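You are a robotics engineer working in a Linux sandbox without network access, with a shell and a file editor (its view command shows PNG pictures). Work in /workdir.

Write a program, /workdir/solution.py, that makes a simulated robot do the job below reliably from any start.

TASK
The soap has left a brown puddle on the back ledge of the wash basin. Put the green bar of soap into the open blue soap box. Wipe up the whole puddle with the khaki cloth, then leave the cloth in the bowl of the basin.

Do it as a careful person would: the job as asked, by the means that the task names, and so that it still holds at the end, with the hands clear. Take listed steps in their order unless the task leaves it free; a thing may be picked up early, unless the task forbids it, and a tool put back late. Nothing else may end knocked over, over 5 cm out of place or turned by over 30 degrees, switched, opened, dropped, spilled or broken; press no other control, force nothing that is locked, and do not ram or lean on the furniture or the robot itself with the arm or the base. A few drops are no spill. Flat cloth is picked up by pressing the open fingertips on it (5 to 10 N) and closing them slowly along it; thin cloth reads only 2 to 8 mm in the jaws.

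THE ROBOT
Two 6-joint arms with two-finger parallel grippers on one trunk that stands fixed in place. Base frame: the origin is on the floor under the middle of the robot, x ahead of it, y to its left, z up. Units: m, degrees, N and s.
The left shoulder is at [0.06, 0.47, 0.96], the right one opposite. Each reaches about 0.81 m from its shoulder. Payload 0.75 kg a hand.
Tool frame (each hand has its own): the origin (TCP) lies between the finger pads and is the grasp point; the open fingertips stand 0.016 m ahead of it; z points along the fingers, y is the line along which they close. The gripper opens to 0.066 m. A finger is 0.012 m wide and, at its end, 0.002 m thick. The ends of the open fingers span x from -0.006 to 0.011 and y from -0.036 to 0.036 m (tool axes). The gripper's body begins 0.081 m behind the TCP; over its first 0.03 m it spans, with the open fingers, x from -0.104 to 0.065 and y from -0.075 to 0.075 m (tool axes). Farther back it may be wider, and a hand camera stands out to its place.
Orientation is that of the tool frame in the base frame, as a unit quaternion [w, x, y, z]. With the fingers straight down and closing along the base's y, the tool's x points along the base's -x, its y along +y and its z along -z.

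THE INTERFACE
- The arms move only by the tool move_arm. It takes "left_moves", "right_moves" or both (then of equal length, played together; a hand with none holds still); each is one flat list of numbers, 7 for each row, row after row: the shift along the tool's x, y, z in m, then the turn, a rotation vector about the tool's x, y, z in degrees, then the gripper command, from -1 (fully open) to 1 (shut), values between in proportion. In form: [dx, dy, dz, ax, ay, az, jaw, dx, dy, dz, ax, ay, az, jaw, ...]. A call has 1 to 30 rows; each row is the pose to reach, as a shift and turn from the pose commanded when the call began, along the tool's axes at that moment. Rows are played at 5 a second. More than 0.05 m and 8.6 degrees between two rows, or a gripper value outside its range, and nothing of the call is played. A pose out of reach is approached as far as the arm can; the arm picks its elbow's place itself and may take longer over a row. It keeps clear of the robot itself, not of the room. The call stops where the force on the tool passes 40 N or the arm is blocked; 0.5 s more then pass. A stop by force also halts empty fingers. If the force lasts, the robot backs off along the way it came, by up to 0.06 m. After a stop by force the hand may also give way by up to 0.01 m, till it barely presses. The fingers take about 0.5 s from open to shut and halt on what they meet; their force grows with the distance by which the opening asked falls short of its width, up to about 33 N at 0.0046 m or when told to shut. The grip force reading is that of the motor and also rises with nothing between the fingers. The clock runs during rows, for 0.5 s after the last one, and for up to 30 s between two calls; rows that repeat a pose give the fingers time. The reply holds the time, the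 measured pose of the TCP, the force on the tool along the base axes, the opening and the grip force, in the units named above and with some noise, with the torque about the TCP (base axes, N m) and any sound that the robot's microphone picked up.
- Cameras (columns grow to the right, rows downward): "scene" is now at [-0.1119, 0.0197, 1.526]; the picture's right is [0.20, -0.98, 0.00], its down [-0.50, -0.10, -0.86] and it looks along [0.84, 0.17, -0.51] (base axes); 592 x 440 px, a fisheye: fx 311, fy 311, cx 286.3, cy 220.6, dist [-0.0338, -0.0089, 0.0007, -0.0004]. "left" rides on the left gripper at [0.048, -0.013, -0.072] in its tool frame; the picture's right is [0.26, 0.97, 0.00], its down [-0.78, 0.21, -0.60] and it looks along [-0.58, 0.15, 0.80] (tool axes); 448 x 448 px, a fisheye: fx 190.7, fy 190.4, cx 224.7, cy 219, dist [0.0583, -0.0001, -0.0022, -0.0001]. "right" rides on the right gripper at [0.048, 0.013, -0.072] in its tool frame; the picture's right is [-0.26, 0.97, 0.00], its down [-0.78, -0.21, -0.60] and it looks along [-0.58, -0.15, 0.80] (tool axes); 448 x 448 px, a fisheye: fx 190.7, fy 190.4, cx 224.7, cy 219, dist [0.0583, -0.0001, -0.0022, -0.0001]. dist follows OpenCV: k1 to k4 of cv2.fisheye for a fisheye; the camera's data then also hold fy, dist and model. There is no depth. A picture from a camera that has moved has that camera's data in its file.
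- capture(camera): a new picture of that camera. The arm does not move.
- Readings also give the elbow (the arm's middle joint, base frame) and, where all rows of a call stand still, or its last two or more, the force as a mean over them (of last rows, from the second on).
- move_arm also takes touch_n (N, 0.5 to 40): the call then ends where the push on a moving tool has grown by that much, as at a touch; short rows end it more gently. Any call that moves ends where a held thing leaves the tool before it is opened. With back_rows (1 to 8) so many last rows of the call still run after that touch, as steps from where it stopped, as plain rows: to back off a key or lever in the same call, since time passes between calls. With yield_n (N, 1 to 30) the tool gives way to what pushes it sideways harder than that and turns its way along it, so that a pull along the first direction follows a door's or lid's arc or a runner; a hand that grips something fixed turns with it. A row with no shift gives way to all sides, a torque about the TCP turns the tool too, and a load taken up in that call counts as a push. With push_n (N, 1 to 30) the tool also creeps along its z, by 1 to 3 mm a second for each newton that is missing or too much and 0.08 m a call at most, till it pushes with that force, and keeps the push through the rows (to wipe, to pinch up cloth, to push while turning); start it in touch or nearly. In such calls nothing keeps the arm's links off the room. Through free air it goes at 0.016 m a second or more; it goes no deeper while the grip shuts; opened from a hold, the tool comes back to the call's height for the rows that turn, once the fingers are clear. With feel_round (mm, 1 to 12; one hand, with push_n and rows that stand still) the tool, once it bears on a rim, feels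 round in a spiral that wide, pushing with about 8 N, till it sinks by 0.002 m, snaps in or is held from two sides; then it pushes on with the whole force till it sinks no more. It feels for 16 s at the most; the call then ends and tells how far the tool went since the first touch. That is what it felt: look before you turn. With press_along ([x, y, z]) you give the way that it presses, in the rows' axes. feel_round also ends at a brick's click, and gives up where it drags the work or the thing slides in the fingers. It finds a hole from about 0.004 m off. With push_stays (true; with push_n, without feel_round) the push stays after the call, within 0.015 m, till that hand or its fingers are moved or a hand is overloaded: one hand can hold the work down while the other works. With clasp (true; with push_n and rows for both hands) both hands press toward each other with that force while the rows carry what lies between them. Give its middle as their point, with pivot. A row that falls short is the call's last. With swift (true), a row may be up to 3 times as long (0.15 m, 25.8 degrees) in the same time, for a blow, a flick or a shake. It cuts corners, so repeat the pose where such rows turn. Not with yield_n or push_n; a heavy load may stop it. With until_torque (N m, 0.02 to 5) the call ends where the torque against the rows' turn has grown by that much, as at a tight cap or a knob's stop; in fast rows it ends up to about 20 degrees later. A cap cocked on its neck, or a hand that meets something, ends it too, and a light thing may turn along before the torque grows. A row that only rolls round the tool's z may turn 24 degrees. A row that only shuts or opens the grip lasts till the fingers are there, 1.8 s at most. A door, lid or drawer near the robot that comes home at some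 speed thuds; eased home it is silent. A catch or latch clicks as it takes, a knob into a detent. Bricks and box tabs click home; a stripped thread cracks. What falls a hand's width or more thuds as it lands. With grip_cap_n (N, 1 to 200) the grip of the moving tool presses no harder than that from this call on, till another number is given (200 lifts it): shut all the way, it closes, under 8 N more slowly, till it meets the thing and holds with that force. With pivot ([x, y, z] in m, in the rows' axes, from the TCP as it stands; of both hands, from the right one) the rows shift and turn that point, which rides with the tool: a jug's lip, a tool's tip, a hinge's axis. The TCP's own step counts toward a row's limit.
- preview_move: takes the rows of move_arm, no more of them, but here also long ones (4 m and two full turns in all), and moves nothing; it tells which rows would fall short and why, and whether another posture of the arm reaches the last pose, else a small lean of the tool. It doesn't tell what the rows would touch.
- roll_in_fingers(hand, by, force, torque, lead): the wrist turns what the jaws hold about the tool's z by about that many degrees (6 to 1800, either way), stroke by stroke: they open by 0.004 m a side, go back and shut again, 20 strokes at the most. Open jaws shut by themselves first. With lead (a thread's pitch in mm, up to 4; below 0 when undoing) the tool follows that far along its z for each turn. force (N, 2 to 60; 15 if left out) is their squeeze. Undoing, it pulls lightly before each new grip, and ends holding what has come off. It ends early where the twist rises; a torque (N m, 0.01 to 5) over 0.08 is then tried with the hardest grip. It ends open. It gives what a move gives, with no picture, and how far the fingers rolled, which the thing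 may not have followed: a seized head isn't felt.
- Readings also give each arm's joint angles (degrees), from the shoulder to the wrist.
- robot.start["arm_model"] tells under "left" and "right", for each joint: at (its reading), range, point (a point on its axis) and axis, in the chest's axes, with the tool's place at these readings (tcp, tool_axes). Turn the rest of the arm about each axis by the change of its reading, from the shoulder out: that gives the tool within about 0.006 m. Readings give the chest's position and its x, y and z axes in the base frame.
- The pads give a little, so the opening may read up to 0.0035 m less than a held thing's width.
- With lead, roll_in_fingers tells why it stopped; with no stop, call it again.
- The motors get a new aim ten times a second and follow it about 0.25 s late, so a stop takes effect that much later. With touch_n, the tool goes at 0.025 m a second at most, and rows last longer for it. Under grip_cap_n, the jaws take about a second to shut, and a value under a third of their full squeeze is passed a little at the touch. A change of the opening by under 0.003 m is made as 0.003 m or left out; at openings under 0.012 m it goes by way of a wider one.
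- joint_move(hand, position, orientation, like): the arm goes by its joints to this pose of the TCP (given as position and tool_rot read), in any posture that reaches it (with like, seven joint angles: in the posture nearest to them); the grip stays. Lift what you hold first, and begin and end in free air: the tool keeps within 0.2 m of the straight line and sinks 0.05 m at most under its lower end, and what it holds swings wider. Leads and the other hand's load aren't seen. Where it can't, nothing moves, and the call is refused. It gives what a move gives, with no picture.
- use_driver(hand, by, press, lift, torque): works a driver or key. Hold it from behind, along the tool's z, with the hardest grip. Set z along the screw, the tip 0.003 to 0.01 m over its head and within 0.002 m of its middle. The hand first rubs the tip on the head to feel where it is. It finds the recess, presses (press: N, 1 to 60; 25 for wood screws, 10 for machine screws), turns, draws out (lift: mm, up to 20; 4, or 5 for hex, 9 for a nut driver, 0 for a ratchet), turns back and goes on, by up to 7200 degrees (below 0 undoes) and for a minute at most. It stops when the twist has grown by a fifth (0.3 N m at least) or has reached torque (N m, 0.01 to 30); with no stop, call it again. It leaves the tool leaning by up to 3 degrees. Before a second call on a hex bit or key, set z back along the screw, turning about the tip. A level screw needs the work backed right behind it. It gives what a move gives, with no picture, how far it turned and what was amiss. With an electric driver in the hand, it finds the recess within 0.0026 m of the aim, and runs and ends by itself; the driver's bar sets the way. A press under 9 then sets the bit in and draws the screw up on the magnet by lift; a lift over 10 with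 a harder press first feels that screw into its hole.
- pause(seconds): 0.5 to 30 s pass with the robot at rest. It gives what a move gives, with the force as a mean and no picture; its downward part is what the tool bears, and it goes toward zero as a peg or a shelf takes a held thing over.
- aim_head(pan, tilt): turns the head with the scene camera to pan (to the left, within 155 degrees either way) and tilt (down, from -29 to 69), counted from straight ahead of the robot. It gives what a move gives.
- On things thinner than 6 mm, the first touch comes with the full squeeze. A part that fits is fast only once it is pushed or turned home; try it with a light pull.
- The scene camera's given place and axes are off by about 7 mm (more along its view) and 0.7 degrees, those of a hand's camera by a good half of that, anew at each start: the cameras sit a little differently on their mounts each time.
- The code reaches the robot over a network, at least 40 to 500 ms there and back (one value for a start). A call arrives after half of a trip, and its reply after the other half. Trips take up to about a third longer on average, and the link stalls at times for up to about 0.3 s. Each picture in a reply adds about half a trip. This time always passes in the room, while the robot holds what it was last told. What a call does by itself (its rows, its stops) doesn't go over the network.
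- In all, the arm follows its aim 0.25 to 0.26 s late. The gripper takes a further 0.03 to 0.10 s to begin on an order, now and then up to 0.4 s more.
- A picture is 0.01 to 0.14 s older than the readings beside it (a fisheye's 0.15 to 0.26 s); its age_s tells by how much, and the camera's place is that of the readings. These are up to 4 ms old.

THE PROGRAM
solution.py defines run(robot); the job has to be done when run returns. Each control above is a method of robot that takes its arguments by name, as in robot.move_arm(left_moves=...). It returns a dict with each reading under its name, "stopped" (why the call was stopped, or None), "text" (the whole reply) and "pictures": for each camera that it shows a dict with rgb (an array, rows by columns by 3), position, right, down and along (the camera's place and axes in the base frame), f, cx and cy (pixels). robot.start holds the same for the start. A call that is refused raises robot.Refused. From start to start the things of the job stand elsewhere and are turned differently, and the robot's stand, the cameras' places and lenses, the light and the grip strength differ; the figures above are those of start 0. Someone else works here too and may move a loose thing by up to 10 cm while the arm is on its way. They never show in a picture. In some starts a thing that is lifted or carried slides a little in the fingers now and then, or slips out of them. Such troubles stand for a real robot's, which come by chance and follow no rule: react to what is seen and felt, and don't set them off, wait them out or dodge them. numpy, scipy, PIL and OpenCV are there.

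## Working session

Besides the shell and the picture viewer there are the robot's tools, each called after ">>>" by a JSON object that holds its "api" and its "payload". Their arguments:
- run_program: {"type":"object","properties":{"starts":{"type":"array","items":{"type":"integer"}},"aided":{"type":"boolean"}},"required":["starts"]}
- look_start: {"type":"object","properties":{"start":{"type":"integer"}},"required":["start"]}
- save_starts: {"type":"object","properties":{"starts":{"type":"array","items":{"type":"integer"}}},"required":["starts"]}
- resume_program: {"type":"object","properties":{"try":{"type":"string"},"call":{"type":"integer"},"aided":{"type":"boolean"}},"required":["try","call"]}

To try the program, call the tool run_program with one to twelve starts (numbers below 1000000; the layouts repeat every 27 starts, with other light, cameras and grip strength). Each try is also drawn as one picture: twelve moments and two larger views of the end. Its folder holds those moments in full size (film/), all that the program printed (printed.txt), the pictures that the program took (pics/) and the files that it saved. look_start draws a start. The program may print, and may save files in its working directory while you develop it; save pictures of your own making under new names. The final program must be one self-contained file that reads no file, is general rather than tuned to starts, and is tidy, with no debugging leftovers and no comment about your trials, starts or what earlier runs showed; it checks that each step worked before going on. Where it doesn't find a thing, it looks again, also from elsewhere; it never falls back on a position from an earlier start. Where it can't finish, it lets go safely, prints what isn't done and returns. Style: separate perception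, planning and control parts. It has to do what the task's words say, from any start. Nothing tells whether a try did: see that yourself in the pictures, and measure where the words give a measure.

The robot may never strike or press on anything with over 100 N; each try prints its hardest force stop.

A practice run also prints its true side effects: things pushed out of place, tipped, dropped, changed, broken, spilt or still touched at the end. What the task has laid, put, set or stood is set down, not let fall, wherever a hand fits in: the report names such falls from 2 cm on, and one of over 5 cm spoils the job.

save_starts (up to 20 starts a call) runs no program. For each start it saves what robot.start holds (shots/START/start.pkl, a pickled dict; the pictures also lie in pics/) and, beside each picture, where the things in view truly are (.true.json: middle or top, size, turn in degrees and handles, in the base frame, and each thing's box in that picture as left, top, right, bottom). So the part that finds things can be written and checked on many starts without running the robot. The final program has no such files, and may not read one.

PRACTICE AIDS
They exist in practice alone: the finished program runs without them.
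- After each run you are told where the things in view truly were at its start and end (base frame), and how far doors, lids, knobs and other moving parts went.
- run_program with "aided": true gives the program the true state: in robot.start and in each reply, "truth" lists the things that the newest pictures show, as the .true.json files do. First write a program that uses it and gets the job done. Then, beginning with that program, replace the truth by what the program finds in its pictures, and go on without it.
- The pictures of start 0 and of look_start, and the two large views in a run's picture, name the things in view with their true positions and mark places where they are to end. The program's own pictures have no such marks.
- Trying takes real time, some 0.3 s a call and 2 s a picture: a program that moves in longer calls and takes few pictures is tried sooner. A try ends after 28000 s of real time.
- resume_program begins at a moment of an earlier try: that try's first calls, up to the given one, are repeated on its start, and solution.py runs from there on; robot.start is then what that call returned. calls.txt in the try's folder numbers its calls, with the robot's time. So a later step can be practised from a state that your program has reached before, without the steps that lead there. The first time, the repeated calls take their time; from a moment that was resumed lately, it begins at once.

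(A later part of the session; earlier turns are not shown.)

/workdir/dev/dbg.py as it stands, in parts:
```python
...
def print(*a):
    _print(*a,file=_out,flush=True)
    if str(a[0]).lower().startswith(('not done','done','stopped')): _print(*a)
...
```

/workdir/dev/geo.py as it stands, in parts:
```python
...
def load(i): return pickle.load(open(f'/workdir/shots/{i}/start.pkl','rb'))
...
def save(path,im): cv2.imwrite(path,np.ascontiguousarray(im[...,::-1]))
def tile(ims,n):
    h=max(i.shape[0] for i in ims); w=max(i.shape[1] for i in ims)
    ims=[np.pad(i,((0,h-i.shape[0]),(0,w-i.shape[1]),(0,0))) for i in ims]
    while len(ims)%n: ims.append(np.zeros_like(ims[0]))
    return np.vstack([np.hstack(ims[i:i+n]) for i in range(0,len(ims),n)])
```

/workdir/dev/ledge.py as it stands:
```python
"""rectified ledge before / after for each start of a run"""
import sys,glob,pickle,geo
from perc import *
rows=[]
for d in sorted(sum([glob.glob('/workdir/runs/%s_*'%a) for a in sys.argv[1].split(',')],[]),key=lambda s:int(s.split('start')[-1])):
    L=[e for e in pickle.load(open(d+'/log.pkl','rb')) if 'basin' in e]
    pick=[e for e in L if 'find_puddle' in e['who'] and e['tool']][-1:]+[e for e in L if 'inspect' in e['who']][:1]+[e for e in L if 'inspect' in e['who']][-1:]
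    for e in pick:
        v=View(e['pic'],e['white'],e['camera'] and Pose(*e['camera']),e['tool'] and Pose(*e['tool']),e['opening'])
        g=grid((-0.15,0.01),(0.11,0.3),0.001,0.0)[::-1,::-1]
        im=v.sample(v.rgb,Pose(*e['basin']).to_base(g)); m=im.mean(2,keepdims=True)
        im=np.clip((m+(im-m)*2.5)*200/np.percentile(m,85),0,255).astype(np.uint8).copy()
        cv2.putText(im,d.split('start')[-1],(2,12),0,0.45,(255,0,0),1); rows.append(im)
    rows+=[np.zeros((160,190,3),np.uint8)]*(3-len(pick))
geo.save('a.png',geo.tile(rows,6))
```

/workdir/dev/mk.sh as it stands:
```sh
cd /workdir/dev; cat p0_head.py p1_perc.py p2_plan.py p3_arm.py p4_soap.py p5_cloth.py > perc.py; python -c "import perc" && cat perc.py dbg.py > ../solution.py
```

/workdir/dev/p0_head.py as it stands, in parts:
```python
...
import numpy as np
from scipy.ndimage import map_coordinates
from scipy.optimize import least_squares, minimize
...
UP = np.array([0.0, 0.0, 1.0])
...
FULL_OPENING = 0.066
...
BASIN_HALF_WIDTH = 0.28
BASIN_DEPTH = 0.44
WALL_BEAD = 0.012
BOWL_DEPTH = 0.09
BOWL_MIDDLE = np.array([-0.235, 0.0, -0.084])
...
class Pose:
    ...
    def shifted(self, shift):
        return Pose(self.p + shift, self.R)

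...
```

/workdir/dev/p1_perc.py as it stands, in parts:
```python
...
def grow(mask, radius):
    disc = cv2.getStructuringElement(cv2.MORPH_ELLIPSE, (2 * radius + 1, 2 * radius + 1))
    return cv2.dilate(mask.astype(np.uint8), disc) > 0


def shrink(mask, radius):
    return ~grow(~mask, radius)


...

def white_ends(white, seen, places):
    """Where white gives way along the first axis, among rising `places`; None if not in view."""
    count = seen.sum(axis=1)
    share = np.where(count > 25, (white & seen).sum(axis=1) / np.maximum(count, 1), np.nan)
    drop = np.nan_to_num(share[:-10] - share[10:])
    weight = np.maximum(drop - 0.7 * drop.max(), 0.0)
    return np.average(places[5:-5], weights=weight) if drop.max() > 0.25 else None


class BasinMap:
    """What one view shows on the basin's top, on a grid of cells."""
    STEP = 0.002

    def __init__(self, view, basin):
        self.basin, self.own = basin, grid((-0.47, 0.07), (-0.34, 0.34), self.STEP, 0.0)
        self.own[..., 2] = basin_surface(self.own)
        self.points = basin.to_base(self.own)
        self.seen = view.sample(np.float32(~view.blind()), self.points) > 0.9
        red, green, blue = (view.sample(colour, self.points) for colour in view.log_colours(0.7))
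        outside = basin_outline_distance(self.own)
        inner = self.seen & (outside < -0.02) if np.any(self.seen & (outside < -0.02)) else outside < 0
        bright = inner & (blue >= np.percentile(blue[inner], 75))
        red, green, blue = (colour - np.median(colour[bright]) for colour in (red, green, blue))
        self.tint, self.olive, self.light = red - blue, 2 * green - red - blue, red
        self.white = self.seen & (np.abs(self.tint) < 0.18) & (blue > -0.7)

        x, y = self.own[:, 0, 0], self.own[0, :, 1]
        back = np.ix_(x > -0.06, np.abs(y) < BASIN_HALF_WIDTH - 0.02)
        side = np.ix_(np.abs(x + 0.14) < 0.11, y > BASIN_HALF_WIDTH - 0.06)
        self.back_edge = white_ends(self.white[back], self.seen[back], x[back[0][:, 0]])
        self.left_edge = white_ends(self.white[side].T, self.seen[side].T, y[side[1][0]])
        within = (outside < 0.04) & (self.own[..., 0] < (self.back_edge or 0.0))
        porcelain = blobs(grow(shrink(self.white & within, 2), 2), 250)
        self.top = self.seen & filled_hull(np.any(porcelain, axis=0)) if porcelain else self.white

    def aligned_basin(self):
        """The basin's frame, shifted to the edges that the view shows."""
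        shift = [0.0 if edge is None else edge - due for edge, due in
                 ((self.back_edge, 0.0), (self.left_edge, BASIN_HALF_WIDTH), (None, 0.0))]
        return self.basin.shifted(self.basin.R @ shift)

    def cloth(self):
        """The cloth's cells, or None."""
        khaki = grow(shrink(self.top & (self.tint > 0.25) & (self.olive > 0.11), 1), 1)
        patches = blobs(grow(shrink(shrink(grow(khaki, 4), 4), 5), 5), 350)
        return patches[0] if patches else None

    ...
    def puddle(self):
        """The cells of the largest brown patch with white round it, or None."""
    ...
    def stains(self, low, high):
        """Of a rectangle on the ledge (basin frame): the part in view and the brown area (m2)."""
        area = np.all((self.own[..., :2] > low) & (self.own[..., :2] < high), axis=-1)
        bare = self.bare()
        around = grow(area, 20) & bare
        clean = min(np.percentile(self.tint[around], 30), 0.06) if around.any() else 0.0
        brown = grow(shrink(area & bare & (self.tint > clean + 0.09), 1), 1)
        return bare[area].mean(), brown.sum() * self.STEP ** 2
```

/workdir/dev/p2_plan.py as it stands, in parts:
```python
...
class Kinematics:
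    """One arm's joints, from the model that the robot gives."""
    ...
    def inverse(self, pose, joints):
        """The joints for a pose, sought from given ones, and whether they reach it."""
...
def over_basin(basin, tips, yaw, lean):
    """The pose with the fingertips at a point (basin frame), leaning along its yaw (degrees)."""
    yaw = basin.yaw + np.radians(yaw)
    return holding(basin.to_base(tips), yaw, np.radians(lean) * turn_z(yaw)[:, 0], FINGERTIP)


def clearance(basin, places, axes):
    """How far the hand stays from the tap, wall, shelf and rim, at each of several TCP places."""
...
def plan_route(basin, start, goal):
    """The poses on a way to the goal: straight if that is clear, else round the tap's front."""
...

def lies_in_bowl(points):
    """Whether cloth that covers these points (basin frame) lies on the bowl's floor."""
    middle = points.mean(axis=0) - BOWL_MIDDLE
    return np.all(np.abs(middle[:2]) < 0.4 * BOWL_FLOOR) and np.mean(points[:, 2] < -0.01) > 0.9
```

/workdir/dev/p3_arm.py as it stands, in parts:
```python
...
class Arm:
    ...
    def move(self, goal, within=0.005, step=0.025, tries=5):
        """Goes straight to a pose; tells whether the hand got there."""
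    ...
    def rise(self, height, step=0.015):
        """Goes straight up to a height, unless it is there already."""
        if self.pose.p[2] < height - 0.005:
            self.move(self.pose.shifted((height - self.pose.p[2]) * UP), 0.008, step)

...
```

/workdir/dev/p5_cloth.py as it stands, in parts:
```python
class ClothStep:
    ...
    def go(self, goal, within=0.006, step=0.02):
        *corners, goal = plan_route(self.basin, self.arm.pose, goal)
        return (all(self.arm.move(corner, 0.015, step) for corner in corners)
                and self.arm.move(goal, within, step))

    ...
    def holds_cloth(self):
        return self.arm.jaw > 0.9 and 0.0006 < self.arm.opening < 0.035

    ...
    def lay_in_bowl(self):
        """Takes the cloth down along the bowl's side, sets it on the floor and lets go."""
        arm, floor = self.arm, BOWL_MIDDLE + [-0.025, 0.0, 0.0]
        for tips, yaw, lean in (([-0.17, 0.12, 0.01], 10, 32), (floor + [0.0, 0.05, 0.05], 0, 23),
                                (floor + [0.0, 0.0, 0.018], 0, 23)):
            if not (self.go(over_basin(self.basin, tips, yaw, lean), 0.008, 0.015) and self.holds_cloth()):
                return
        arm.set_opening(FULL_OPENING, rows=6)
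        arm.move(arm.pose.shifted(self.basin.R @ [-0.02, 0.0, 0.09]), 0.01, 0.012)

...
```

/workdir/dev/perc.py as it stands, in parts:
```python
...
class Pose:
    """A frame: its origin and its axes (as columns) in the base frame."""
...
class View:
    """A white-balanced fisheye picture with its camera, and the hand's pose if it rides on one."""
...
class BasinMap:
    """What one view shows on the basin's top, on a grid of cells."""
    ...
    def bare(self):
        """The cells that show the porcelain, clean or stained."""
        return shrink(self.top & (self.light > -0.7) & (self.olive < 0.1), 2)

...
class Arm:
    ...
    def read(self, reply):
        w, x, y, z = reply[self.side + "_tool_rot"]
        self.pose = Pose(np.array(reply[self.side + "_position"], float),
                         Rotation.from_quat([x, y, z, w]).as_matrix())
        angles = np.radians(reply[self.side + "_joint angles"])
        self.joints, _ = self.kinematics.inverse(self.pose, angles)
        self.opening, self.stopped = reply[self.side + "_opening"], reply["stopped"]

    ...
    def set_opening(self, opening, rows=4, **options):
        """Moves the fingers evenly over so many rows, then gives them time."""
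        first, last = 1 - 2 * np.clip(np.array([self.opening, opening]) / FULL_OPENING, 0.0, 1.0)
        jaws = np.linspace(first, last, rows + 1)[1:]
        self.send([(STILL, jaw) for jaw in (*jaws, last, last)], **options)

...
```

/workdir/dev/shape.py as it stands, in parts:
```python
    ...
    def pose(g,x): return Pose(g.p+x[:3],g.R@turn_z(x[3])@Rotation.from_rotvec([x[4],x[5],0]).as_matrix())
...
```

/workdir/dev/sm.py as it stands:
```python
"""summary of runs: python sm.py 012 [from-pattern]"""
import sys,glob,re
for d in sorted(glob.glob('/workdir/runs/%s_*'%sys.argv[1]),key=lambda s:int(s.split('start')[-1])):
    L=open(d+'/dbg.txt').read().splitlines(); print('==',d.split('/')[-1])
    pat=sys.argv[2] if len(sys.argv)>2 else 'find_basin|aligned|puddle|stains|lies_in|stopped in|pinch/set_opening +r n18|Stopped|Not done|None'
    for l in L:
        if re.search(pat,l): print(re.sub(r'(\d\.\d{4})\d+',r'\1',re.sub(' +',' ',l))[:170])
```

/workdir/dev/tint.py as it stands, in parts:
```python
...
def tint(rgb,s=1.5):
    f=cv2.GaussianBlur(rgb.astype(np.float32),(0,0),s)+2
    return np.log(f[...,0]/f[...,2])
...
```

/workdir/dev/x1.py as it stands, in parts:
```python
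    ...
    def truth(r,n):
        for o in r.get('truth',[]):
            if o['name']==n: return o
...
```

```bash
cd /workdir/dev; python sm.py 013 'aligned|stains|lies_in|stopped in|pinch/set_opening +r n18|Stopped|Not done|None'; python ledge.py 013; cut -c1-150 ../runs/013_start15/dbg.txt | grep -v "plan_route\|mount_e" | sed -n '/take\/set_opening/,$p' | sed 's/  */ /g' | head -120
```

```text
== 013_start6
 aligned_basin -> [ 0.7379 -0.3404 0.85 ] yaw 0 edges -0.0251 0.2705
 46 86.7 pinch/set_opening r n18 p[ 0.6567 -0.227 0.8711] o0.0027 F[ 3 2 12] {'push_n': 7} 
 stains -> view 0.95 brown 0.00 cm2
 lies_in_bowl -> True [-0.2249 0.0289 -0.0872]
 stains -> view 0.91 brown 0.00 cm2
== 013_start8
 aligned_basin -> [ 0.742 -0.3341 0.85 ] yaw 0 edges None 0.2919
 47 76.8 pinch/set_opening r n18 p[ 0.6655 -0.2223 0.8771] o0.0019 F[ 2 0 10] {'push_n': 7} 
 stains -> view 0.87 brown 0.00 cm2
 lies_in_bowl -> True [-0.2126 0.0755 -0.0821]
 stains -> view 0.87 brown 0.00 cm2
== 013_start9
 aligned_basin -> [ 0.7465 -0.3425 0.85 ] yaw 0 edges 0.0074 0.2864
 47 91.6 pinch/set_opening r n18 p[ 0.6664 -0.2256 0.8728] o0.0086 F[-7 -2 11] {'push_n': 7} 
 stains -> view 1.00 brown 0.00 cm2
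 lies_in_bowl -> True [-0.2431 0.0059 -0.0887]
 stains -> view 0.90 brown 0.00 cm2
== 013_start10
 aligned_basin -> [ 0.737 -0.3471 0.85 ] yaw 0 edges 0.0009 0.2758
 46 67.4 pinch/set_opening r n18 p[ 0.6592 -0.2285 0.8724] o0.0055 F[10 6 11] {'push_n': 7} 
 stains -> view 0.95 brown 0.00 cm2
 lies_in_bowl -> True [-0.2404 0.0005 -0.0889]
 stains -> view 0.89 brown 0.00 cm2
== 013_start11
 aligned_basin -> [ 0.73 -0.3517 0.85 ] yaw 0 edges None 0.2592
 45 69.8 pinch/set_opening r n18 p[ 0.6508 -0.225 0.8736] o0.0017 F[-3 -1 11] {'push_n': 7} 
 stains -> view 0.73 brown 0.00 cm2
 stains -> view 0.81 brown 0.00 cm2
 lies_in_bowl -> True [-0.206 0.0443 -0.0845]
 stains -> view 0.92 brown 0.00 cm2
== 013_start12
 aligned_basin -> [ 0.742 -0.359 0.85 ] yaw 0 edges 0.0359 0.2460
 47 69.5 pinch/set_opening r n18 p[ 0.6671 -0.236 0.8699] o0.0063 F[ 6 4 10] {'push_n': 7} 
 stains -> view 0.99 brown 0.00 cm2
 lies_in_bowl -> True [-0.2491 -0.0073 -0.0882]
 stains -> view 0.87 brown 0.00 cm2
== 013_start15
 aligned_basin -> [ 0.6935 -0.3489 0.85 ] yaw 1 edges -0.0125 0.2773
 47 70.2 pinch/set_opening r n18 p[ 0.6122 -0.2269 0.8711] o0.0073 F[-4 -1 11] {'push_n': 7} 
 stains -> view 0.95 brown 0.00 cm2
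 lies_in_bowl -> True [-0.249 0.0041 -0.0884]
 stains -> view 0.91 brown 0.88 cm2
 83 140.8 pinch/set_opening r n18 p[ 0.4145 -0.3491 0.7875] o0.0062 F[ 2 -1 12] {'push_n': 7} 
 stains -> view 0.92 brown 0.00 cm2
 lies_in_bowl -> True [-0.2298 0.0068 -0.0892]
 stains -> view 0.95 brown 0.00 cm2
== 013_start16
 aligned_basin -> [ 0.6793 -0.3494 0.85 ] yaw 0 edges -0.0116 0.2705
 42 79.1 pinch/set_opening r n18 p[ 0.5884 -0.2322 0.8694] o0.0023 F[-5 -3 11] {'push_n': 7} 
 stains -> view 0.99 brown 0.00 cm2
 lies_in_bowl -> True [-0.2228 0.0449 -0.0871]
 stains -> view 0.87 brown 0.00 cm2
 13 16.6 take/set_opening l n10 p[0.331 0.093 0.7123] o0.0455 F[-7 9 6] 
 14 18.5 move/travel l n 6 p[0.3314 0.0928 0.7554] o0.0455 F[ 10 -15 -10] 
 15 20.9 move/travel l n 9 p[0.4593 0.0686 0.7542] o0.0455 F[-20 21 2] 
 16 run/carry/hand cap left soap[0.46, 0.072, 0.745] 170.0/4 cloth[0.621, -0.247, 0.854] top 0.863 box[0.463, 0.079, 0.701] -10.0/2
 find_body -> box [0.4584 0.0739 0.7035] yaw 171 tool [ 1.4 4.7 51. ]
 find_body -> soap [0.4565 0.0695 0.7425] yaw 169 tool [ 2.7 0.2 12.1]
 17 22.4 move/travel l n 3 p[0.4615 0.0725 0.7422] o0.0455 F[ 6 -6 3] 
 18 run/carry/hand cap left soap[0.462, 0.075, 0.732] 171.0/4 cloth[0.621, -0.247, 0.854] top 0.863 box[0.463, 0.079, 0.701] -10.0/
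 find_body -> box [0.4589 0.0743 0.7017] yaw 171 tool [ 3.3 1.9 40.7]
 find_body -> soap [0.459 0.0729 0.7304] yaw 171 tool [ 2.8 0.3 12.1]
 19 24.2 move/travel l n 5 p[0.4592 0.0755 0.7204] o0.0455 F[-18 16 5] 
 20 25.3 move/travel l n 2 p[0.4617 0.0744 0.7208] o0.0455 F[-18 17 5] 
 21 27.5 release/set_opening l n 5 p[0.4647 0.0717 0.7231] o0.0525 F[-8 6 2] 
 22 29.4 move/travel l n 6 p[0.4635 0.0734 0.7424] o0.0525 F[ 12 -14 -8] 
 23 run/release/hand cap left soap[0.461, 0.076, 0.706] 171.0/2 cloth[0.621, -0.247, 0.854] top 0.863 box[0.462, 0.077, 0.701] -9.0/2
 find_body -> box [0.4579 0.0721 0.7027] yaw 172 tool [ 5.2 -2.2 39.9]
 24 31.4 withdraw/set_opening l n 6 p[0.4637 0.0732 0.7435] o0.0660 F[ 8 -8 -8] 
 25 33.4 move/travel l n 7 p[0.4632 0.074 0.8217] o0.0660 F[-5 4 -9] 
 26 34.6 move/travel l n 3 p[0.4939 0.0674 0.8588] o0.0660 F[-26 24 -3] 
 27 survey/look_down/hand cap left soap[0.461, 0.076, 0.706] 171.0/2 cloth[0.621, -0.247, 0.854] top 0.863 box[0.462, 0.077, 0.701] -9.0/2
 find_body -> soap [0.4577 0.0673 0.7021] yaw 169 tool [ 36.8 -4.5 156.5]
 find_body -> box [0.4571 0.0679 0.7075] yaw 170 tool [ 37.5 -4.1 151.1]
 28 37.0 move/travel l n 6 p[0.4858 0.0752 0.9179] o0.0660 F[ 3 -4 -4] 
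 29 37.8 move/travel l n 2 p[0.4866 0.0743 0.942 ] o0.0660 F[-6 5 -1] 
 30 38.9 move/travel l n 2 p[0.4864 0.074 0.9422] o0.0660 F[-1 3 3] 
 31 39.9 move/travel l n 2 p[0.4824 0.0772 0.9373] o0.0660 F[ 26 -25 5] 
 32 40.9 move/travel l n 2 p[0.4821 0.078 0.9349] o0.0660 F[ 4 -4 4] 
 33 44.0 move/travel l n12 p[0.3208 0.2718 1.0501] o0.0660 F[ 11 -10 4] 
 35 head_chart/scene_of/scene cap scene soap[0.461, 0.076, 0.706] 171.0/2 cloth[0.621, -0.247, 0.854] top 0.863 box[0.462, 0.077, 0.701] -9.0/
 puddle -> [ 0.5901 -0.1754] [ 0.6489 -0.1094]
 36 46.4 move/travel r n 2 p[ 0.3098 -0.4409 1.0851] o0.0660 F[11 3 6] 
 37 50.9 move/travel r n19 p[ 0.4358 -0.1784 0.8894] o0.0660 F[ -9 -11 2] 
 38 53.6 move/travel r n10 p[ 0.6088 -0.1741 0.8994] o0.0660 F[-20 -13 -1] 
 39 run/find_puddle/hand cap right soap[0.461, 0.076, 0.706] 171.0/2 cloth[0.621, -0.247, 0.854] top 0.863 box[0.462, 0.077, 0.701] -9.0/
 aligned_basin -> [ 0.6935 -0.3489 0.85 ] yaw 1 edges -0.012526309859939095 0.2773629032258069
 puddle -> [ 0.5783 -0.1781] [ 0.6364 -0.1083]
 40 find_cloth/chart/hand cap right soap[0.461, 0.076, 0.706] 171.0/2 cloth[0.621, -0.247, 0.854] top 0.863 box[0.462, 0.077, 0.701] -9.0/
 41 55.3 pinch/set_opening r n 3 p[ 0.6089 -0.174 0.8998] o0.0580 F[-21 -12 -1] 
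 plan_pinch -> [ 0.6097 -0.2343 0.8694] yaw 176 z [ 0.56 -0.04 -0.83] clear 0.019 cloth [ 0.5651 -0.3202] [ 0.6912 -0.1972] 128
 42 57.0 move/travel r n 5 p[ 0.6114 -0.2332 0.8997] o0.0580 F[20 11 -4] 
 43 pinch/chart/hand cap right soap[0.461, 0.076, 0.706] 171.0/2 cloth[0.621, -0.247, 0.854] top 0.863 box[0.462, 0.077, 0.701] -9.0/
 plan_pinch -> [ 0.6096 -0.2303 0.8694] yaw 176 z [ 0.56 -0.04 -0.83] clear 0.023 cloth [ 0.563 -0.3161] [ 0.6878 -0.194 ] 135
 44 58.9 move/travel r n 4 p[ 0.6093 -0.2302 0.891 ] o0.0580 F[5 3 6] 
 45 60.6 move/travel r n 5 p[ 0.6096 -0.2303 0.8739] o0.0580 F[5 2 6] 
 46 63.2 pinch/press r n10 p[ 0.6119 -0.2292 0.8717] o0.0579 F[ 2 1 11] {'push_n': 7} 
 47 70.2 pinch/set_opening r n18 p[ 0.6122 -0.2269 0.8711] o0.0073 F[-4 -1 11] {'push_n': 7} 
 48 72.3 move/travel r n 7 p[ 0.6088 -0.2292 0.8875] o0.0069 F[ -2 -2 -10] 
 49 73.5 move/travel r n 3 p[ 0.6124 -0.2267 0.9016] o0.0069 F[ 0 0 -7] 
 50 75.8 move/travel r n 8 p[ 0.6107 -0.2061 0.8929] o0.0068 F[18 11 -4] 
 51 77.9 move/travel r n 7 p[ 0.6088 -0.2036 0.874 ] o0.0069 F[2 1 7] 
 52 79.5 wipe/press r n 5 p[ 0.6095 -0.203 0.873 ] o0.0069 F[2 1 9] {'push_n': 5} 
 53 82.3 wipe/slide r n11 p[ 0.6039 -0.1002 0.8724] o0.0069 F[-14 -16 9] {'push_n': 5} 
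 54 85.4 wipe/slide r n12 p[ 0.6251 -0.1967 0.8712] o0.0070 F[13 13 11] {'push_n': 5} 
 55 88.4 wipe/slide r n12 p[ 0.6146 -0.1064 0.8715] o0.0069 F[-14 -15 9] {'push_n': 5} 
 56 91.4 wipe/slide r n12 p[ 0.6016 -0.2007 0.8712] o0.0069 F[12 14 9] {'push_n': 5} 
 57 94.5 wipe/slide r n12 p[ 0.59 -0.1053 0.8713] o0.0069 F[-12 -14 10] {'push_n': 5} 
 58 97.5 wipe/slide r n12 p[ 0.6016 -0.201 0.8713] o0.0069 F[12 13 10] {'push_n': 5} 
 59 99.4 move/travel r n 6 p[ 0.6 -0.212 0.8877] o0.0068 F[ -3 -1 -10] 
 60 100.6 move/travel r n 3 p[ 0.6035 -0.2042 0.9011] o0.0068 F[ 2 -1 -8] 
 61 102.0 move/travel r n 4 p[ 0.6078 -0.2234 0.899 ] o0.0068 F[-18 -10 0] 
 62 inspect_ledge/chart/hand cap right soap[0.461, 0.076, 0.706] 171.0/2 cloth[0.62, -0.225, 0.873] top 0.913 box[0.462, 0.077, 0.701] -9.0/2
 stains -> view 0.95 brown 0.00 cm2
 63 104.4 move/travel r n 8 p[ 0.524 -0.231 0.8861] o0.0068 F[16 9 -4] 
 64 107.0 move/travel r n10 p[ 0.4372 -0.3027 0.8393] o0.0068 F[13 9 -6] 
 65 109.0 move/travel r n 7 p[ 0.4357 -0.3534 0.8007] o0.0068 F[3 4 6] 
 66 112.5 lay_in_bowl/set_opening r n 8 p[ 0.4359 -0.3537 0.8007] o0.0658 F[4 1 2] 
 67 115.2 move/travel r n10 p[ 0.4156 -0.354 0.8934] o0.0658 F[ 0 -1 -10] 
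 68 find_cloth/chart/hand cap right soap[0.461, 0.076, 0.706] 171.0/2 cloth[0.439, -0.342, 0.777] top 0.813 box[0.462, 0.077, 0.701] -9.0/
 lies_in_bowl -> True [-0.249 0.0041 -0.0884]
 69 118.6 move/travel r n13 p[ 0.5466 -0.1703 0.8893] o0.0658 F[-15 -12 0] 
 70 119.8 move/travel r n 3 p[ 0.548 -0.169 0.9029] o0.0658 F[10 6 -5] 
 71 inspect_ledge/chart/hand cap right soap[0.461, 0.076, 0.706] 171.0/2 cloth[0.439, -0.342, 0.777] top 0.813 box[0.462, 0.077, 0.701] -9.0/
 stains -> view 0.91 brown 0.88 cm2
 72 find_cloth/chart/hand cap right soap[0.461, 0.076, 0.706] 171.0/2 cloth[0.439, -0.342, 0.777] top 0.813 box[0.462, 0.077, 0.701] -9.0/
 73 123.3 move/travel r n12 p[ 0.3975 -0.2729 0.9967] o0.0658 F[12 10 0] 
 74 overviews/chart/hand cap right soap[0.461, 0.076, 0.706] 171.0/2 cloth[0.439, -0.342, 0.777] top 0.813 box[0.462, 0.077, 0.701] -9.0/
 75 125.1 pinch/set_opening r n 3 p[ 0.3972 -0.2732 0.9963] o0.0578 F[12 10 2] 
 plan_pinch -> [ 0.414 -0.3604 0.7813] yaw -167 z [ 0.25 0.06 -0.97] clear 0.034 cloth [ 0.3778 -0.3908] [ 0.5012 -0.3007] 78
 76 128.4 move/travel r n13 p[ 0.4126 -0.3621 0.8111] o0.0578 F[3 4 6] 
 77 pinch/chart/hand cap right soap[0.461, 0.076, 0.706] 171.0/2 cloth[0.439, -0.343, 0.776] top 0.808 box[0.462, 0.077, 0.701] -9.0/
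 plan_pinch -> [ 0.4139 -0.3463 0.7813] yaw 176 z [ 0.26 -0.02 -0.97] clear 0.033 cloth [ 0.3817 -0.3947] [ 0.511 -0.2986] 90
 78 130.6 move/travel r n 5 p[ 0.4125 -0.3465 0.8113] o0.0578 F[-12 -6 2] 
 79 pinch/chart/hand cap right soap[0.461, 0.076, 0.706] 171.0/2 cloth[0.439, -0.342, 0.777] top 0.812 box[0.462, 0.077, 0.701] -9.0/
 plan_pinch -> [ 0.41 -0.3504 0.7819] yaw 176 z [ 0.26 -0.02 -0.97] clear 0.037 cloth [ 0.3798 -0.3947] [ 0.5111 -0.3044] 88
 80 132.3 move/travel r n 3 p[ 0.4118 -0.3498 0.8013] o0.0578 F[3 2 6] 
 81 133.8 move/travel r n 4 p[ 0.4135 -0.349 0.7893] o0.0578 F[ 6 0 12] 
 82 136.4 pinch/press r n10 p[ 0.4138 -0.3489 0.7891] o0.0578 F[ 5 1 12] {'push_n': 7} 
 83 140.8 pinch/set_opening r n18 p[ 0.4145 -0.3491 0.7875] o0.0062 F[ 2 -1 12] {'push_n': 7} 
 84 142.4 move/travel r n 5 p[ 0.4099 -0.3497 0.8104] o0.0060 F[ -2 -1 -11] 
 85 144.4 move/travel r n 7 p[ 0.4104 -0.3494 0.9005] o0.0060 F[ -1 -1 -11] 
 86 147.3 move/travel r n11 p[ 0.4294 -0.2077 0.8935] o0.0060 F[-8 -8 3] 
 87 150.5 move/travel r n13 p[ 0.6084 -0.2052 0.8875] o0.0060 F[-17 -9 0] 
 88 151.9 move/travel r n 4 p[ 0.6103 -0.2042 0.8743] o0.0060 F[3 4 7] 
 89 153.6 wipe/press r n 5 p[ 0.6118 -0.2031 0.8714] o0.0060 F[ 4 3 10] {'push_n': 5} 
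 90 156.4 wipe/slide r n11 p[ 0.6052 -0.1 0.8705] o0.0060 F[-13 -14 8] {'push_n': 5} 
 91 159.5 wipe/slide r n12 p[ 0.6262 -0.2028 0.8697] o0.0060 F[14 12 10] {'push_n': 5} 
 92 162.5 wipe/slide r n12 p[ 0.6117 -0.1003 0.8702] o0.0060 F[-14 -14 11] {'push_n': 5} 
 93 165.8 wipe/slide r n13 p[ 0.6043 -0.2067 0.8697] o0.0060 F[12 11 11] {'push_n': 5} 
 94 169.0 wipe/slide r n13 p[ 0.5864 -0.1 0.8702] o0.0060 F[-12 -14 9] {'push_n': 5} 
 95 172.2 wipe/slide r n13 p[ 0.6044 -0.206 0.8697] o0.0060 F[11 11 10] {'push_n': 5} 
 96 174.3 move/travel r n 7 p[ 0.6008 -0.2146 0.8871] o0.0060 F[ -3 0 -10] 
 97 175.5 move/travel r n 3 p[ 0.6051 -0.2058 0.9014] o0.0060 F[ 0 -2 -8] 
 98 176.9 move/travel r n 4 p[ 0.6084 -0.2255 0.9009] o0.0060 F[-18 -11 -1] 
 99 inspect_ledge/chart/hand cap right soap[0.461, 0.076, 0.706] 171.0/2 cloth[0.627, -0.211, 0.894] top 0.929 box[0.462, 0.077, 0.701] -9.0/
 stains -> view 0.92 brown 0.00 cm2
100 179.3 move/travel r n 8 p[ 0.5238 -0.2297 0.8847] o0.0060 F[15 10 -6] 
101 182.0 move/travel r n10 p[ 0.4373 -0.3032 0.8401] o0.0059 F[13 9 -5] 
102 184.0 move/travel r n 7 p[ 0.4348 -0.3533 0.799 ] o0.0059 F[4 3 6] 
103 187.3 lay_in_bowl/set_opening r n 8 p[ 0.4342 -0.353 0.7986] o0.0660 F[-2 -3 0] 
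104 189.9 move/travel r n10 p[ 0.4144 -0.3548 0.893 ] o0.0660 F[ -1 -1 -11] 
105 find_cloth/chart/hand cap right soap[0.461, 0.076, 0.706] 171.0/2 cloth[0.454, -0.344, 0.779] top 0.815 box[0.462, 0.077, 0.701] -9.0/
 lies_in_bowl -> True [-0.2298 0.0068 -0.0892]
106 193.4 move/travel r n13 p[ 0.547 -0.1705 0.8898] o0.0660 F[-14 -13 0] 
107 194.6 move/travel r n 3 p[ 0.5482 -0.1666 0.9044] o0.0660 F[16 12 -3] 
108 inspect_ledge/chart/hand cap right soap[0.461, 0.076, 0.706] 171.0/2 cloth[0.454, -0.344, 0.779] top 0.815 box[0.462, 0.077, 0.701] -9.0/
 stains -> view 0.95 brown 0.00 cm2
109 197.1 move/travel r n 8 p[ 0.411 -0.1692 0.9236] o0.0660 F[11 11 -3] 
110 198.5 move/travel r n 4 p[ 0.4099 -0.1685 0.9794] o0.0660 F[ 0 -2 -9] 
111 201.9 move/travel r n14 p[ 0.309 -0.439 1.084] o0.0660 F[ 0 2 -10] 
Done.
```

View /workdir/dev/a.png

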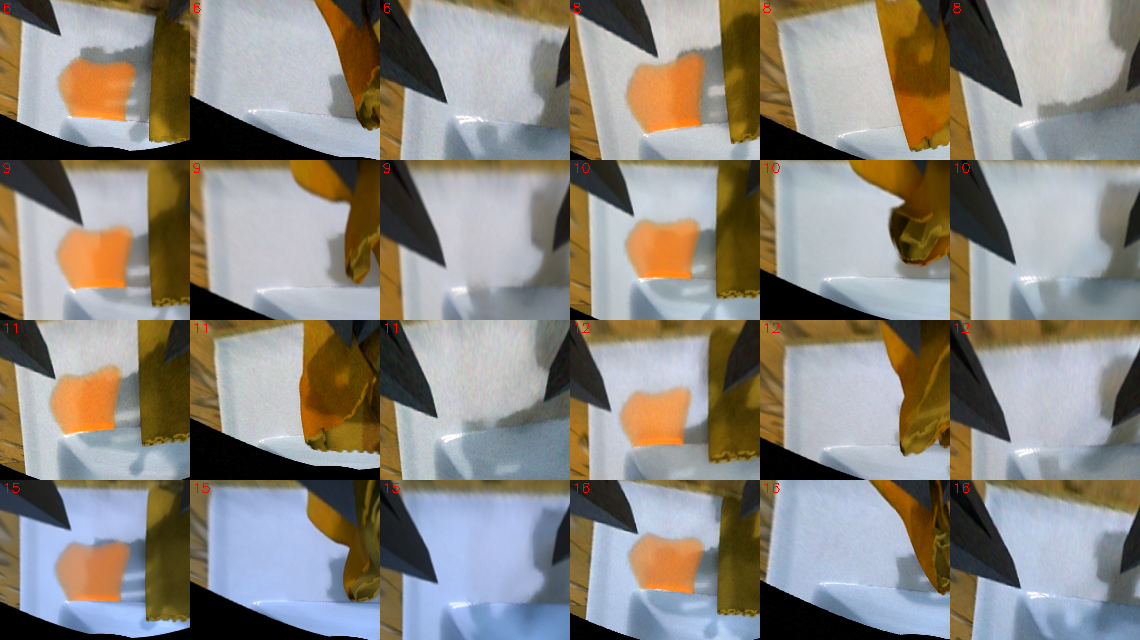

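```bash
cd /workdir/dev; cat > t9.py <<'E'
import sys,glob,pickle,geo
from perc import *
def views(d,who):
    for e in pickle.load(open(d+'/log.pkl','rb')):
        if who in e['who'] and 'basin' in e:
            yield e,View(e['pic'],e['white'],e['camera'] and Pose(*e['camera']),e['tool'] and Pose(*e['tool']),e['opening'])
if __name__=='__main__':
    ims=[]
    e,v=list(views('../runs/013_start15','inspect'))[1]
    M=BasinMap(v,Pose(*e['basin'])); m=v.rgb.mean(2,keepdims=True)
    ims.append(np.clip(m+(v.rgb-m)*2.5,0,255).astype(np.uint8))
    t=np.clip(128+M.tint*500,0,255)*M.bare(); t=t[150:250,220:330][::-1,::-1]
    ims.append(cv2.resize(np.dstack([t]*3).astype(np.uint8),None,fx=4,fy=4,interpolation=0))
    for k in (8,11):
        e,v=list(views('../runs/013_start%d'%k,'find_cloth'))[-1]; ims.append(np.clip(v.rgb,0,255).astype(np.uint8))
    geo.save('a.png',geo.tile(ims,4))
E
python t9.py
```

```text
(no output)
```

View /workdir/dev/a.png

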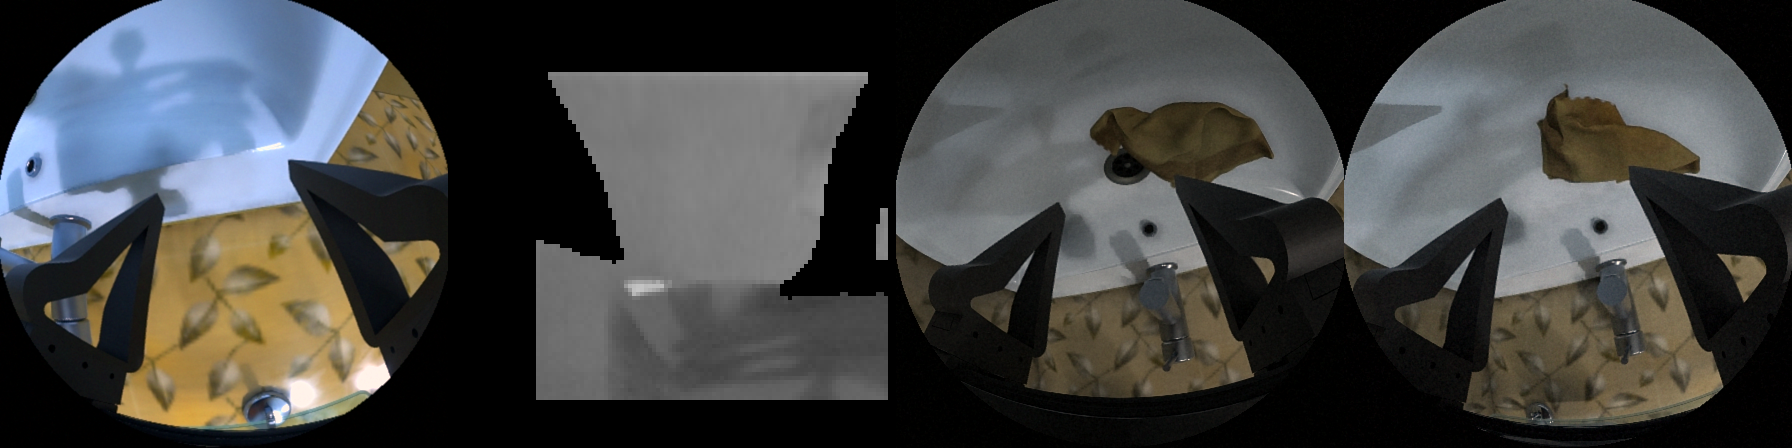

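```bash
cd /workdir/dev; python - <<'E'
p=open('p1_perc.py').read()
a=p.index('def white_ends'); b=p.index('class BasinMap')
p=p[:a]+'''def white_ends(white, tan, places):
    """Where white gives way to tan along the first axis, among its `places`; None if not in view."""
    before, after = (sliding_window_view(cells, 5, axis=0).all(axis=-1) for cells in (white, tan))
    rows, _ = np.nonzero(before[:-8] & after[8:])
    return np.median(places[rows + 6]) if len(rows) > 30 else None


'''+p[b:]
a=p.index('        x, y = self.own[:, 0, 0]'); b=p.index('        within = (outside')
p=p[:a]+'''        x, y = self.own[:, 0, 0], self.own[0, :, 1]
        tan = self.seen & (self.tint > 0.18)
        back = np.ix_(x > -0.06, np.abs(y) < BASIN_HALF_WIDTH - 0.02)
        side = np.ix_(np.abs(x + 0.14) < 0.11, y > BASIN_HALF_WIDTH - 0.06)
        self.back_edge = white_ends(self.white[back], tan[back], x[back[0][:, 0]])
        self.left_edge = white_ends(self.white[side].T, tan[side].T, y[side[1][0]])
'''+p[b:]
a=p.index('        around = grow(area, 20) & bare')
p=p[:a]+'''        around = grow(area, 20) & bare
        if not around.any():
            return 0.0, 0.0
        clean = min(np.percentile(self.tint[around], 30), 0.06)
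        glare = grow(self.light > np.percentile(self.light[around], 75) + 0.15, 2)
        brown = grow(shrink(area & bare & ~glare & (self.tint > clean + 0.09), 1), 1)
        return bare[area].mean(), brown.sum() * self.STEP ** 2
'''
open('p1_perc.py','w').write(p)
p=open('p0_head.py').read()
p=p.replace('from scipy.ndimage','from numpy.lib.stride_tricks import sliding_window_view\nfrom scipy.ndimage')
open('p0_head.py','w').write(p)
p=open('p5_cloth.py').read()
a=p.index('        arm, floor = self.arm, BOWL_MIDDLE'); b=p.index('        arm.set_opening(FULL_OPENING, rows=6)')
p=p[:a]+'''        for pose in plan_way_into_bowl(self.basin):
            if not (self.go(pose, 0.008, 0.015) and self.holds_cloth()):
                return
        arm = self.arm
'''+p[b:]
open('p5_cloth.py','w').write(p)
p=open('p2_plan.py').read()
p=p.replace('''def lies_in_bowl''','''def plan_way_into_bowl(basin):
    """Down the bowl's side and past its middle, so that trailing cloth follows, then to its floor."""
    shifts = [[-0.03, 0.05, 0.05], [-0.035, -0.045, 0.034], [-0.025, -0.015, 0.018]]
    return [over_basin(basin, [-0.17, 0.12, 0.01], 10, 32),
            *(over_basin(basin, BOWL_MIDDLE + shift, 0, 23) for shift in shifts)]


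def lies_in_bowl''')
open('p2_plan.py','w').write(p)
E
sh mk.sh; cat > t10.py <<'E'
from t9 import *
np.set_printoptions(precision=3,suppress=True,linewidth=200)
for d in sorted(sum([glob.glob('../runs/%s_*'%a) for a in sys.argv[1].split(',')],[])):
    k=int(d.split('start')[-1]); T=geo.truth(k%27); t=np.array(T['khaki wiping cloth']['centre'])+[0.069,-0.1,0]
    V=[(e,v) for e,v in views(d,'find_puddle') if e['tool']]; e,v=V[0]
    B=Pose(*e['basin']); o='%3d first %s'%(k,((B.p-t)[:2]*1000).round())
    for s in ([0,0,0],[0.025,0.02,0],[-0.025,-0.02,0]):
        M=BasinMap(v,B.shifted(s)); o+=' %s%s'%(((M.aligned_basin().p-t)[:2]*1000).round(),'' if M.back_edge is not None and M.left_edge is not None else ' NONE')
    B=Pose(*V[0][0]['basin']); B=BasinMap(v,B).aligned_basin(); M=BasinMap(v,B); p=M.own[M.puddle()][:,:2]; lo,hi=p.min(0)-.008,p.max(0)+.008
    o+=' before %.2f %.1f after'%(M.stains(lo,hi)[0],M.stains(lo,hi)[1]*1e4)
    for e,v in list(views(d,'inspect'))+list(views(d,'is_clean')): s=BasinMap(v,B).stains(lo,hi); o+=' %.2f/%.2f'%(s[0],s[1]*1e4)
    print(o)
s=geo.load(2); K=Kinematics(s,'right'); B=Pose(np.array([0.74,-0.347,0.85]),np.eye(3)); W=plan_way_into_bowl(B)
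for a,b in zip(W[:1]+W,W): print(b.p,'%.3f'%clearance(B,b.p,b.R),np.degrees(K.inverse(b,K.at)[0]).round(),len(plan_route(B,a,b)))
E
python t10.py 011,012,013
```

```text
 19 first [-18.  -7.] [ 6. -7.] [ 5. -7.] [-17.  -7.] before 0.93 34.8 after 0.84/0.00
  1 first [ 6. -5.] [ 4. -5.] [ 3. -5.] [ 3. -5.] before 0.99 37.2 after 1.00/0.00 0.94/0.00
 13 first [-0.  3.] [-0.  3.] [1. 3.] [1. 3.] before 1.00 39.5 after 0.99/0.00 0.87/0.00
  3 first [5. 7.] [5. 7.] [4. 7.] [4. 5.] before 1.00 42.0 after 0.97/0.00 0.91/0.00
  5 first [19.  9.] [19.  9.] [18.  9.] [16.  9.] before 0.90 40.7 after 0.98/0.00 0.87/0.00
 10 first [-3. -0.] [ 1. -0.] [-0. -0.] [-0. -0.] before 0.99 37.8 after 0.95/0.00 0.89/0.00
 11 first [-10.  -5.] [ 6. -5.] [ 9. -5.] [ 9. -7.] before 0.96 38.0 after 0.73/0.00 0.81/0.00 0.92/0.00
 12 first [  2. -12.] [  8. -12.] [ -3. -12.] [ 21. -12.] before 1.00 35.4 after 0.99/0.00 0.87/0.00
 15 first [ 4. -2.] [ 4. -2.] [ 3. -0.] [ 2. -1.] before 1.00 38.2 after 0.95/0.00 0.91/0.00 0.92/0.00 0.95/0.00
 16 first [-11.  -2.] [-11.  -2.] [-9. -2.] [-12.  -2.] before 0.97 36.9 after 0.99/0.00 0.87/0.00
  6 first [-2.  7.] [-2.  7.] [1. 7.] [-3.  9.] before 0.99 39.7 after 0.95/0.00 0.91/0.00
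  8 first [ 2. 13.] [26. 13.] [27. 15.] [25. 11.] before 0.97 48.0 after 0.85/0.00 0.87/0.00
  9 first [6. 4.] [6. 4.] [5. 4.] [5. 3.] before 0.98 40.8 after 1.00/0.00 0.90/0.00
[ 0.571 -0.227  0.879] 0.033 [ 29.  30.   0.  89. -19.  33.  32.] 1
[ 0.479 -0.297  0.835] 0.035 [ 27.  20.   0. 112. -21.  29.  44.] 1
[ 0.474 -0.392  0.819] 0.031 [ 13.  17.   0. 121. -15.  20.  26.] 1
[ 0.484 -0.362  0.803] 0.020 [ 17.  22.   0. 118. -20.  20.  35.] 1
```

```bash
cd /workdir/dev; python - <<'E'
p=open('p1_perc.py').read()
a=p.index('    def aligned_basin'); b=p.index('    def cloth(self)')
p=p[:a]+'''    def aligned_basin(self):
        """The basin's frame, shifted to the edges in view; less so to the far, slanting back one."""
        x = 0.0 if self.back_edge is None else 0.75 * (self.back_edge - WALL_BEAD)
        y = 0.0 if self.left_edge is None else self.left_edge - BASIN_HALF_WIDTH
        return self.basin.shifted(self.basin.R @ [x, y, 0.0])

'''+p[b:]
open('p1_perc.py','w').write(p)
p=open('p0_head.py').read()
p=p.replace('WALL_BEAD = 0.012','WALL_BEAD = 0.008')
open('p0_head.py','w').write(p)
p=open('p3_arm.py').read()
p=p.replace("self.move(self.pose.shifted((height - self.pose.p[2]) * UP), 0.008, step)","self.move(self.pose.shifted((height - self.pose.p[2]) * UP), 0.008, step, tries=3)")
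open('p3_arm.py','w').write(p)
E
sh mk.sh; cat > ev.py <<'E'
"""soap part, truth track"""
import sys,glob,pickle,numpy as np
for d in sorted(sum([glob.glob('../runs/%s_*'%a) for a in sys.argv[1].split(',')],[])):
    o=d.split('/')[-1]+':'; last={}
    for e in pickle.load(open(d+'/log.pkl','rb')):
        for t in e['truth'] or []:
            n=t['name']
            if n in('bar of soap','soap box','khaki wiping cloth'):
                c=np.array(t['centre'])
                if n in last and np.linalg.norm(c-last[n])>0.004 and not('carry' in e['who'] and n=='bar of soap') and not any(w in e['who'] for w in('release','inspect','find_cloth')): o+=' [%s %s %s]'%(e['who'].split('/')[1],n[-4:],((c-last[n])*1000).round())
                last[n]=c
    print(o)
E
python ev.py 011,012,013; grep -c "take/hand\|carry/hand" ../runs/01[123]*/dbg.txt; cut -c1-150 ../runs/013_start9/dbg.txt | grep -v "plan_route\|mount_e" | sed 's/  */ /g' | head -48
```

```text
011_start19: [chart loth [-4. 19.  6.]]
012_start1:
012_start13:
012_start3:
012_start5:
013_start10:
013_start11:
013_start12:
013_start15:
013_start16:
013_start6:
013_start8:
013_start9:
../runs/011_start19/dbg.txt:5
../runs/012_start1/dbg.txt:5
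../runs/012_start13/dbg.txt:5
../runs/012_start3/dbg.txt:5
../runs/012_start5/dbg.txt:5
../runs/013_start10/dbg.txt:5
../runs/013_start11/dbg.txt:5
../runs/013_start12/dbg.txt:6
../runs/013_start15/dbg.txt:5
../runs/013_start16/dbg.txt:5
../runs/013_start6/dbg.txt:5
../runs/013_start8/dbg.txt:5
../runs/013_start9/dbg.txt:6
 1 3.1 move/travel r n12 p[ 0.3099 -0.4415 1.0845] o0.0660 F[10 3 7] 
 3 run/locate_basin/scene cap scene soap[0.402, 0.049, 0.701] 29.0/11 cloth[0.671, -0.247, 0.854] top 0.863 box[0.527, 0.111, 0.701] -82.0
 find_basin -> [ 0.739 -0.349 0.85 ] yaw 0
 4 run/survey/hand cap left soap[0.402, 0.049, 0.701] 29.0/11 cloth[0.671, -0.247, 0.854] top 0.863 box[0.527, 0.111, 0.701] -82.0/
 find_body -> soap [0.3757 0.0316 0.6843] yaw -147 tool [-93.2 -19.9 382.5]
 find_body -> box [0.4968 0.0967 0.6802] yaw 101 tool [-214.2 45.4 386.5]
 5 9.0 move/travel l n13 p[0.4699 0.0676 0.8264] o0.0660 F[-20 18 2] 
 6 survey/look_down/hand cap left soap[0.402, 0.049, 0.701] 29.0/11 cloth[0.671, -0.247, 0.854] top 0.863 box[0.527, 0.111, 0.701] -82.0/
 find_body -> soap [0.3931 0.0387 0.7086] yaw -147 tool [ 75.8 -28.8 118.2]
 find_body -> box [0.5139 0.1073 0.6939] yaw 102 tool [-45.3 39.3 132.4]
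 7 12.0 move/travel l n 7 p[0.3969 0.0419 0.775 ] o0.0660 F[ 15 -20 -7] 
 8 run/take/hand cap left soap[0.402, 0.049, 0.701] 29.0/11 cloth[0.671, -0.247, 0.854] top 0.863 box[0.527, 0.111, 0.701] -82.0/
 find_body -> soap [0.3946 0.0465 0.7014] yaw -146 tool [-0.3 5.2 73.5]
 9 14.4 move/travel l n 5 p[0.3992 0.0487 0.7461] o0.0660 F[ 2 -4 4] 
 10 15.6 move/travel l n 2 p[0.3977 0.0503 0.7405] o0.0660 F[-11 14 5] 
 11 run/take/hand cap left soap[0.402, 0.049, 0.701] 29.0/11 cloth[0.671, -0.247, 0.854] top 0.863 box[0.527, 0.111, 0.701] -82.0/
 find_body -> soap [0.3972 0.0491 0.7011] yaw -145 tool [ 1.1 -0.9 39.4]
 12 18.1 move/travel l n 5 p[0.4008 0.0526 0.7104] o0.0660 F[-12 14 7] 
 13 run/take/hand cap left soap[0.402, 0.049, 0.701] 29.0/11 cloth[0.671, -0.247, 0.854] top 0.863 box[0.527, 0.111, 0.701] -82.0/
 find_body -> soap [0.3994 0.051 0.7009] yaw -145 tool [ 2.2 -0.5 9.3]
 14 22.3 take/set_opening l n10 p[0.4025 0.05 0.7103] o0.0455 F[-6 7 5] 
 15 24.1 move/travel l n 5 p[0.4002 0.0537 0.7376] o0.0455 F[ 12 -17 -11] 
 16 28.2 move/travel l n16 p[0.5124 0.1112 0.7491] o0.0455 F[-11 9 4] 
 17 run/carry/hand cap left soap[0.512, 0.108, 0.74] 97.0/7 cloth[0.671, -0.247, 0.854] top 0.863 box[0.526, 0.111, 0.701] -82.0/3
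 find_body -> box [0.5252 0.1102 0.7015] yaw 103 tool [-0.7 -9. 48.3]
 find_body -> soap [0.513 0.1091 0.7373] yaw -77 tool [ 1.1 0.8 11.8]
 18 30.1 move/travel l n 3 p[0.5126 0.1122 0.7507] o0.0455 F[ 18 -15 -8] 
 19 31.3 move/travel l n 2 p[0.5232 0.1116 0.755 ] o0.0455 F[-20 16 2] 
 20 run/carry/hand cap left soap[0.523, 0.108, 0.746] 98.0/7 cloth[0.671, -0.247, 0.854] top 0.863 box[0.526, 0.111, 0.701] -82.0/3
 find_body -> box [0.5251 0.1085 0.7031] yaw 103 tool [-1.3 2.4 52.1]
 find_body -> soap [0.5235 0.1093 0.7429] yaw -76 tool [ 1. 1.1 12.4]
 21 33.3 move/travel l n 3 p[0.5238 0.1102 0.74 ] o0.0455 F[-18 15 6] 
 22 run/carry/hand cap left soap[0.524, 0.107, 0.73] 98.0/6 cloth[0.671, -0.247, 0.854] top 0.863 box[0.526, 0.111, 0.701] -82.0/3
 find_body -> box [0.5267 0.1096 0.7009] yaw 101 tool [-1.7 0.5 38.9]
 find_body -> soap [0.5248 0.1086 0.7282] yaw -77 tool [ 1. 0.8 11.7]
 23 35.8 move/travel l n 6 p[0.5274 0.1103 0.7236] o0.0455 F[ 18 -15 -8] 
 24 37.0 move/travel l n 2 p[0.5257 0.1114 0.7197] o0.0455 F[ 19 -16 -8] 
 25 39.0 release/set_opening l n 5 p[0.5255 0.1129 0.7192] o0.0526 F[ 21 -16 -9] 
 26 41.2 move/travel l n 6 p[0.5254 0.1125 0.7437] o0.0526 F[ 19 -15 -9] 
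 27 run/release/hand cap left soap[0.525, 0.106, 0.706] 97.0/3 cloth[0.671, -0.247, 0.854] top 0.863 box[0.524, 0.111, 0.701] -82.0/3
 find_body -> box [0.5245 0.1093 0.7008] yaw 102 tool [-2.3 6.2 42.3]
 28 43.7 withdraw/set_opening l n 6 p[0.5238 0.1126 0.7435] o0.0660 F[ 22 -16 -8] 
 29 45.9 move/travel l n 7 p[0.5258 0.1111 0.8251] o0.0660 F[-1 1 -8] 
 30 47.3 move/travel l n 3 p[0.5199 0.1449 0.8512] o0.0660 F[-18 14 -2] 
 31 survey/look_down/hand cap left soap[0.525, 0.106, 0.706] 97.0/3 cloth[0.671, -0.247, 0.854] top 0.863 box[0.524, 0.111, 0.701] -82.0/3
 find_body -> soap [0.5229 0.0964 0.7068] yaw 100 tool [ 48.3 6.7 144.4]
 find_body -> box [0.5215 0.0993 0.7048] yaw 101 tool [ 45.1 7.5 146.4]
 32 50.1 move/travel l n 6 p[0.521 0.1457 0.9439] o0.0660 F[-24 18 -7] 
```

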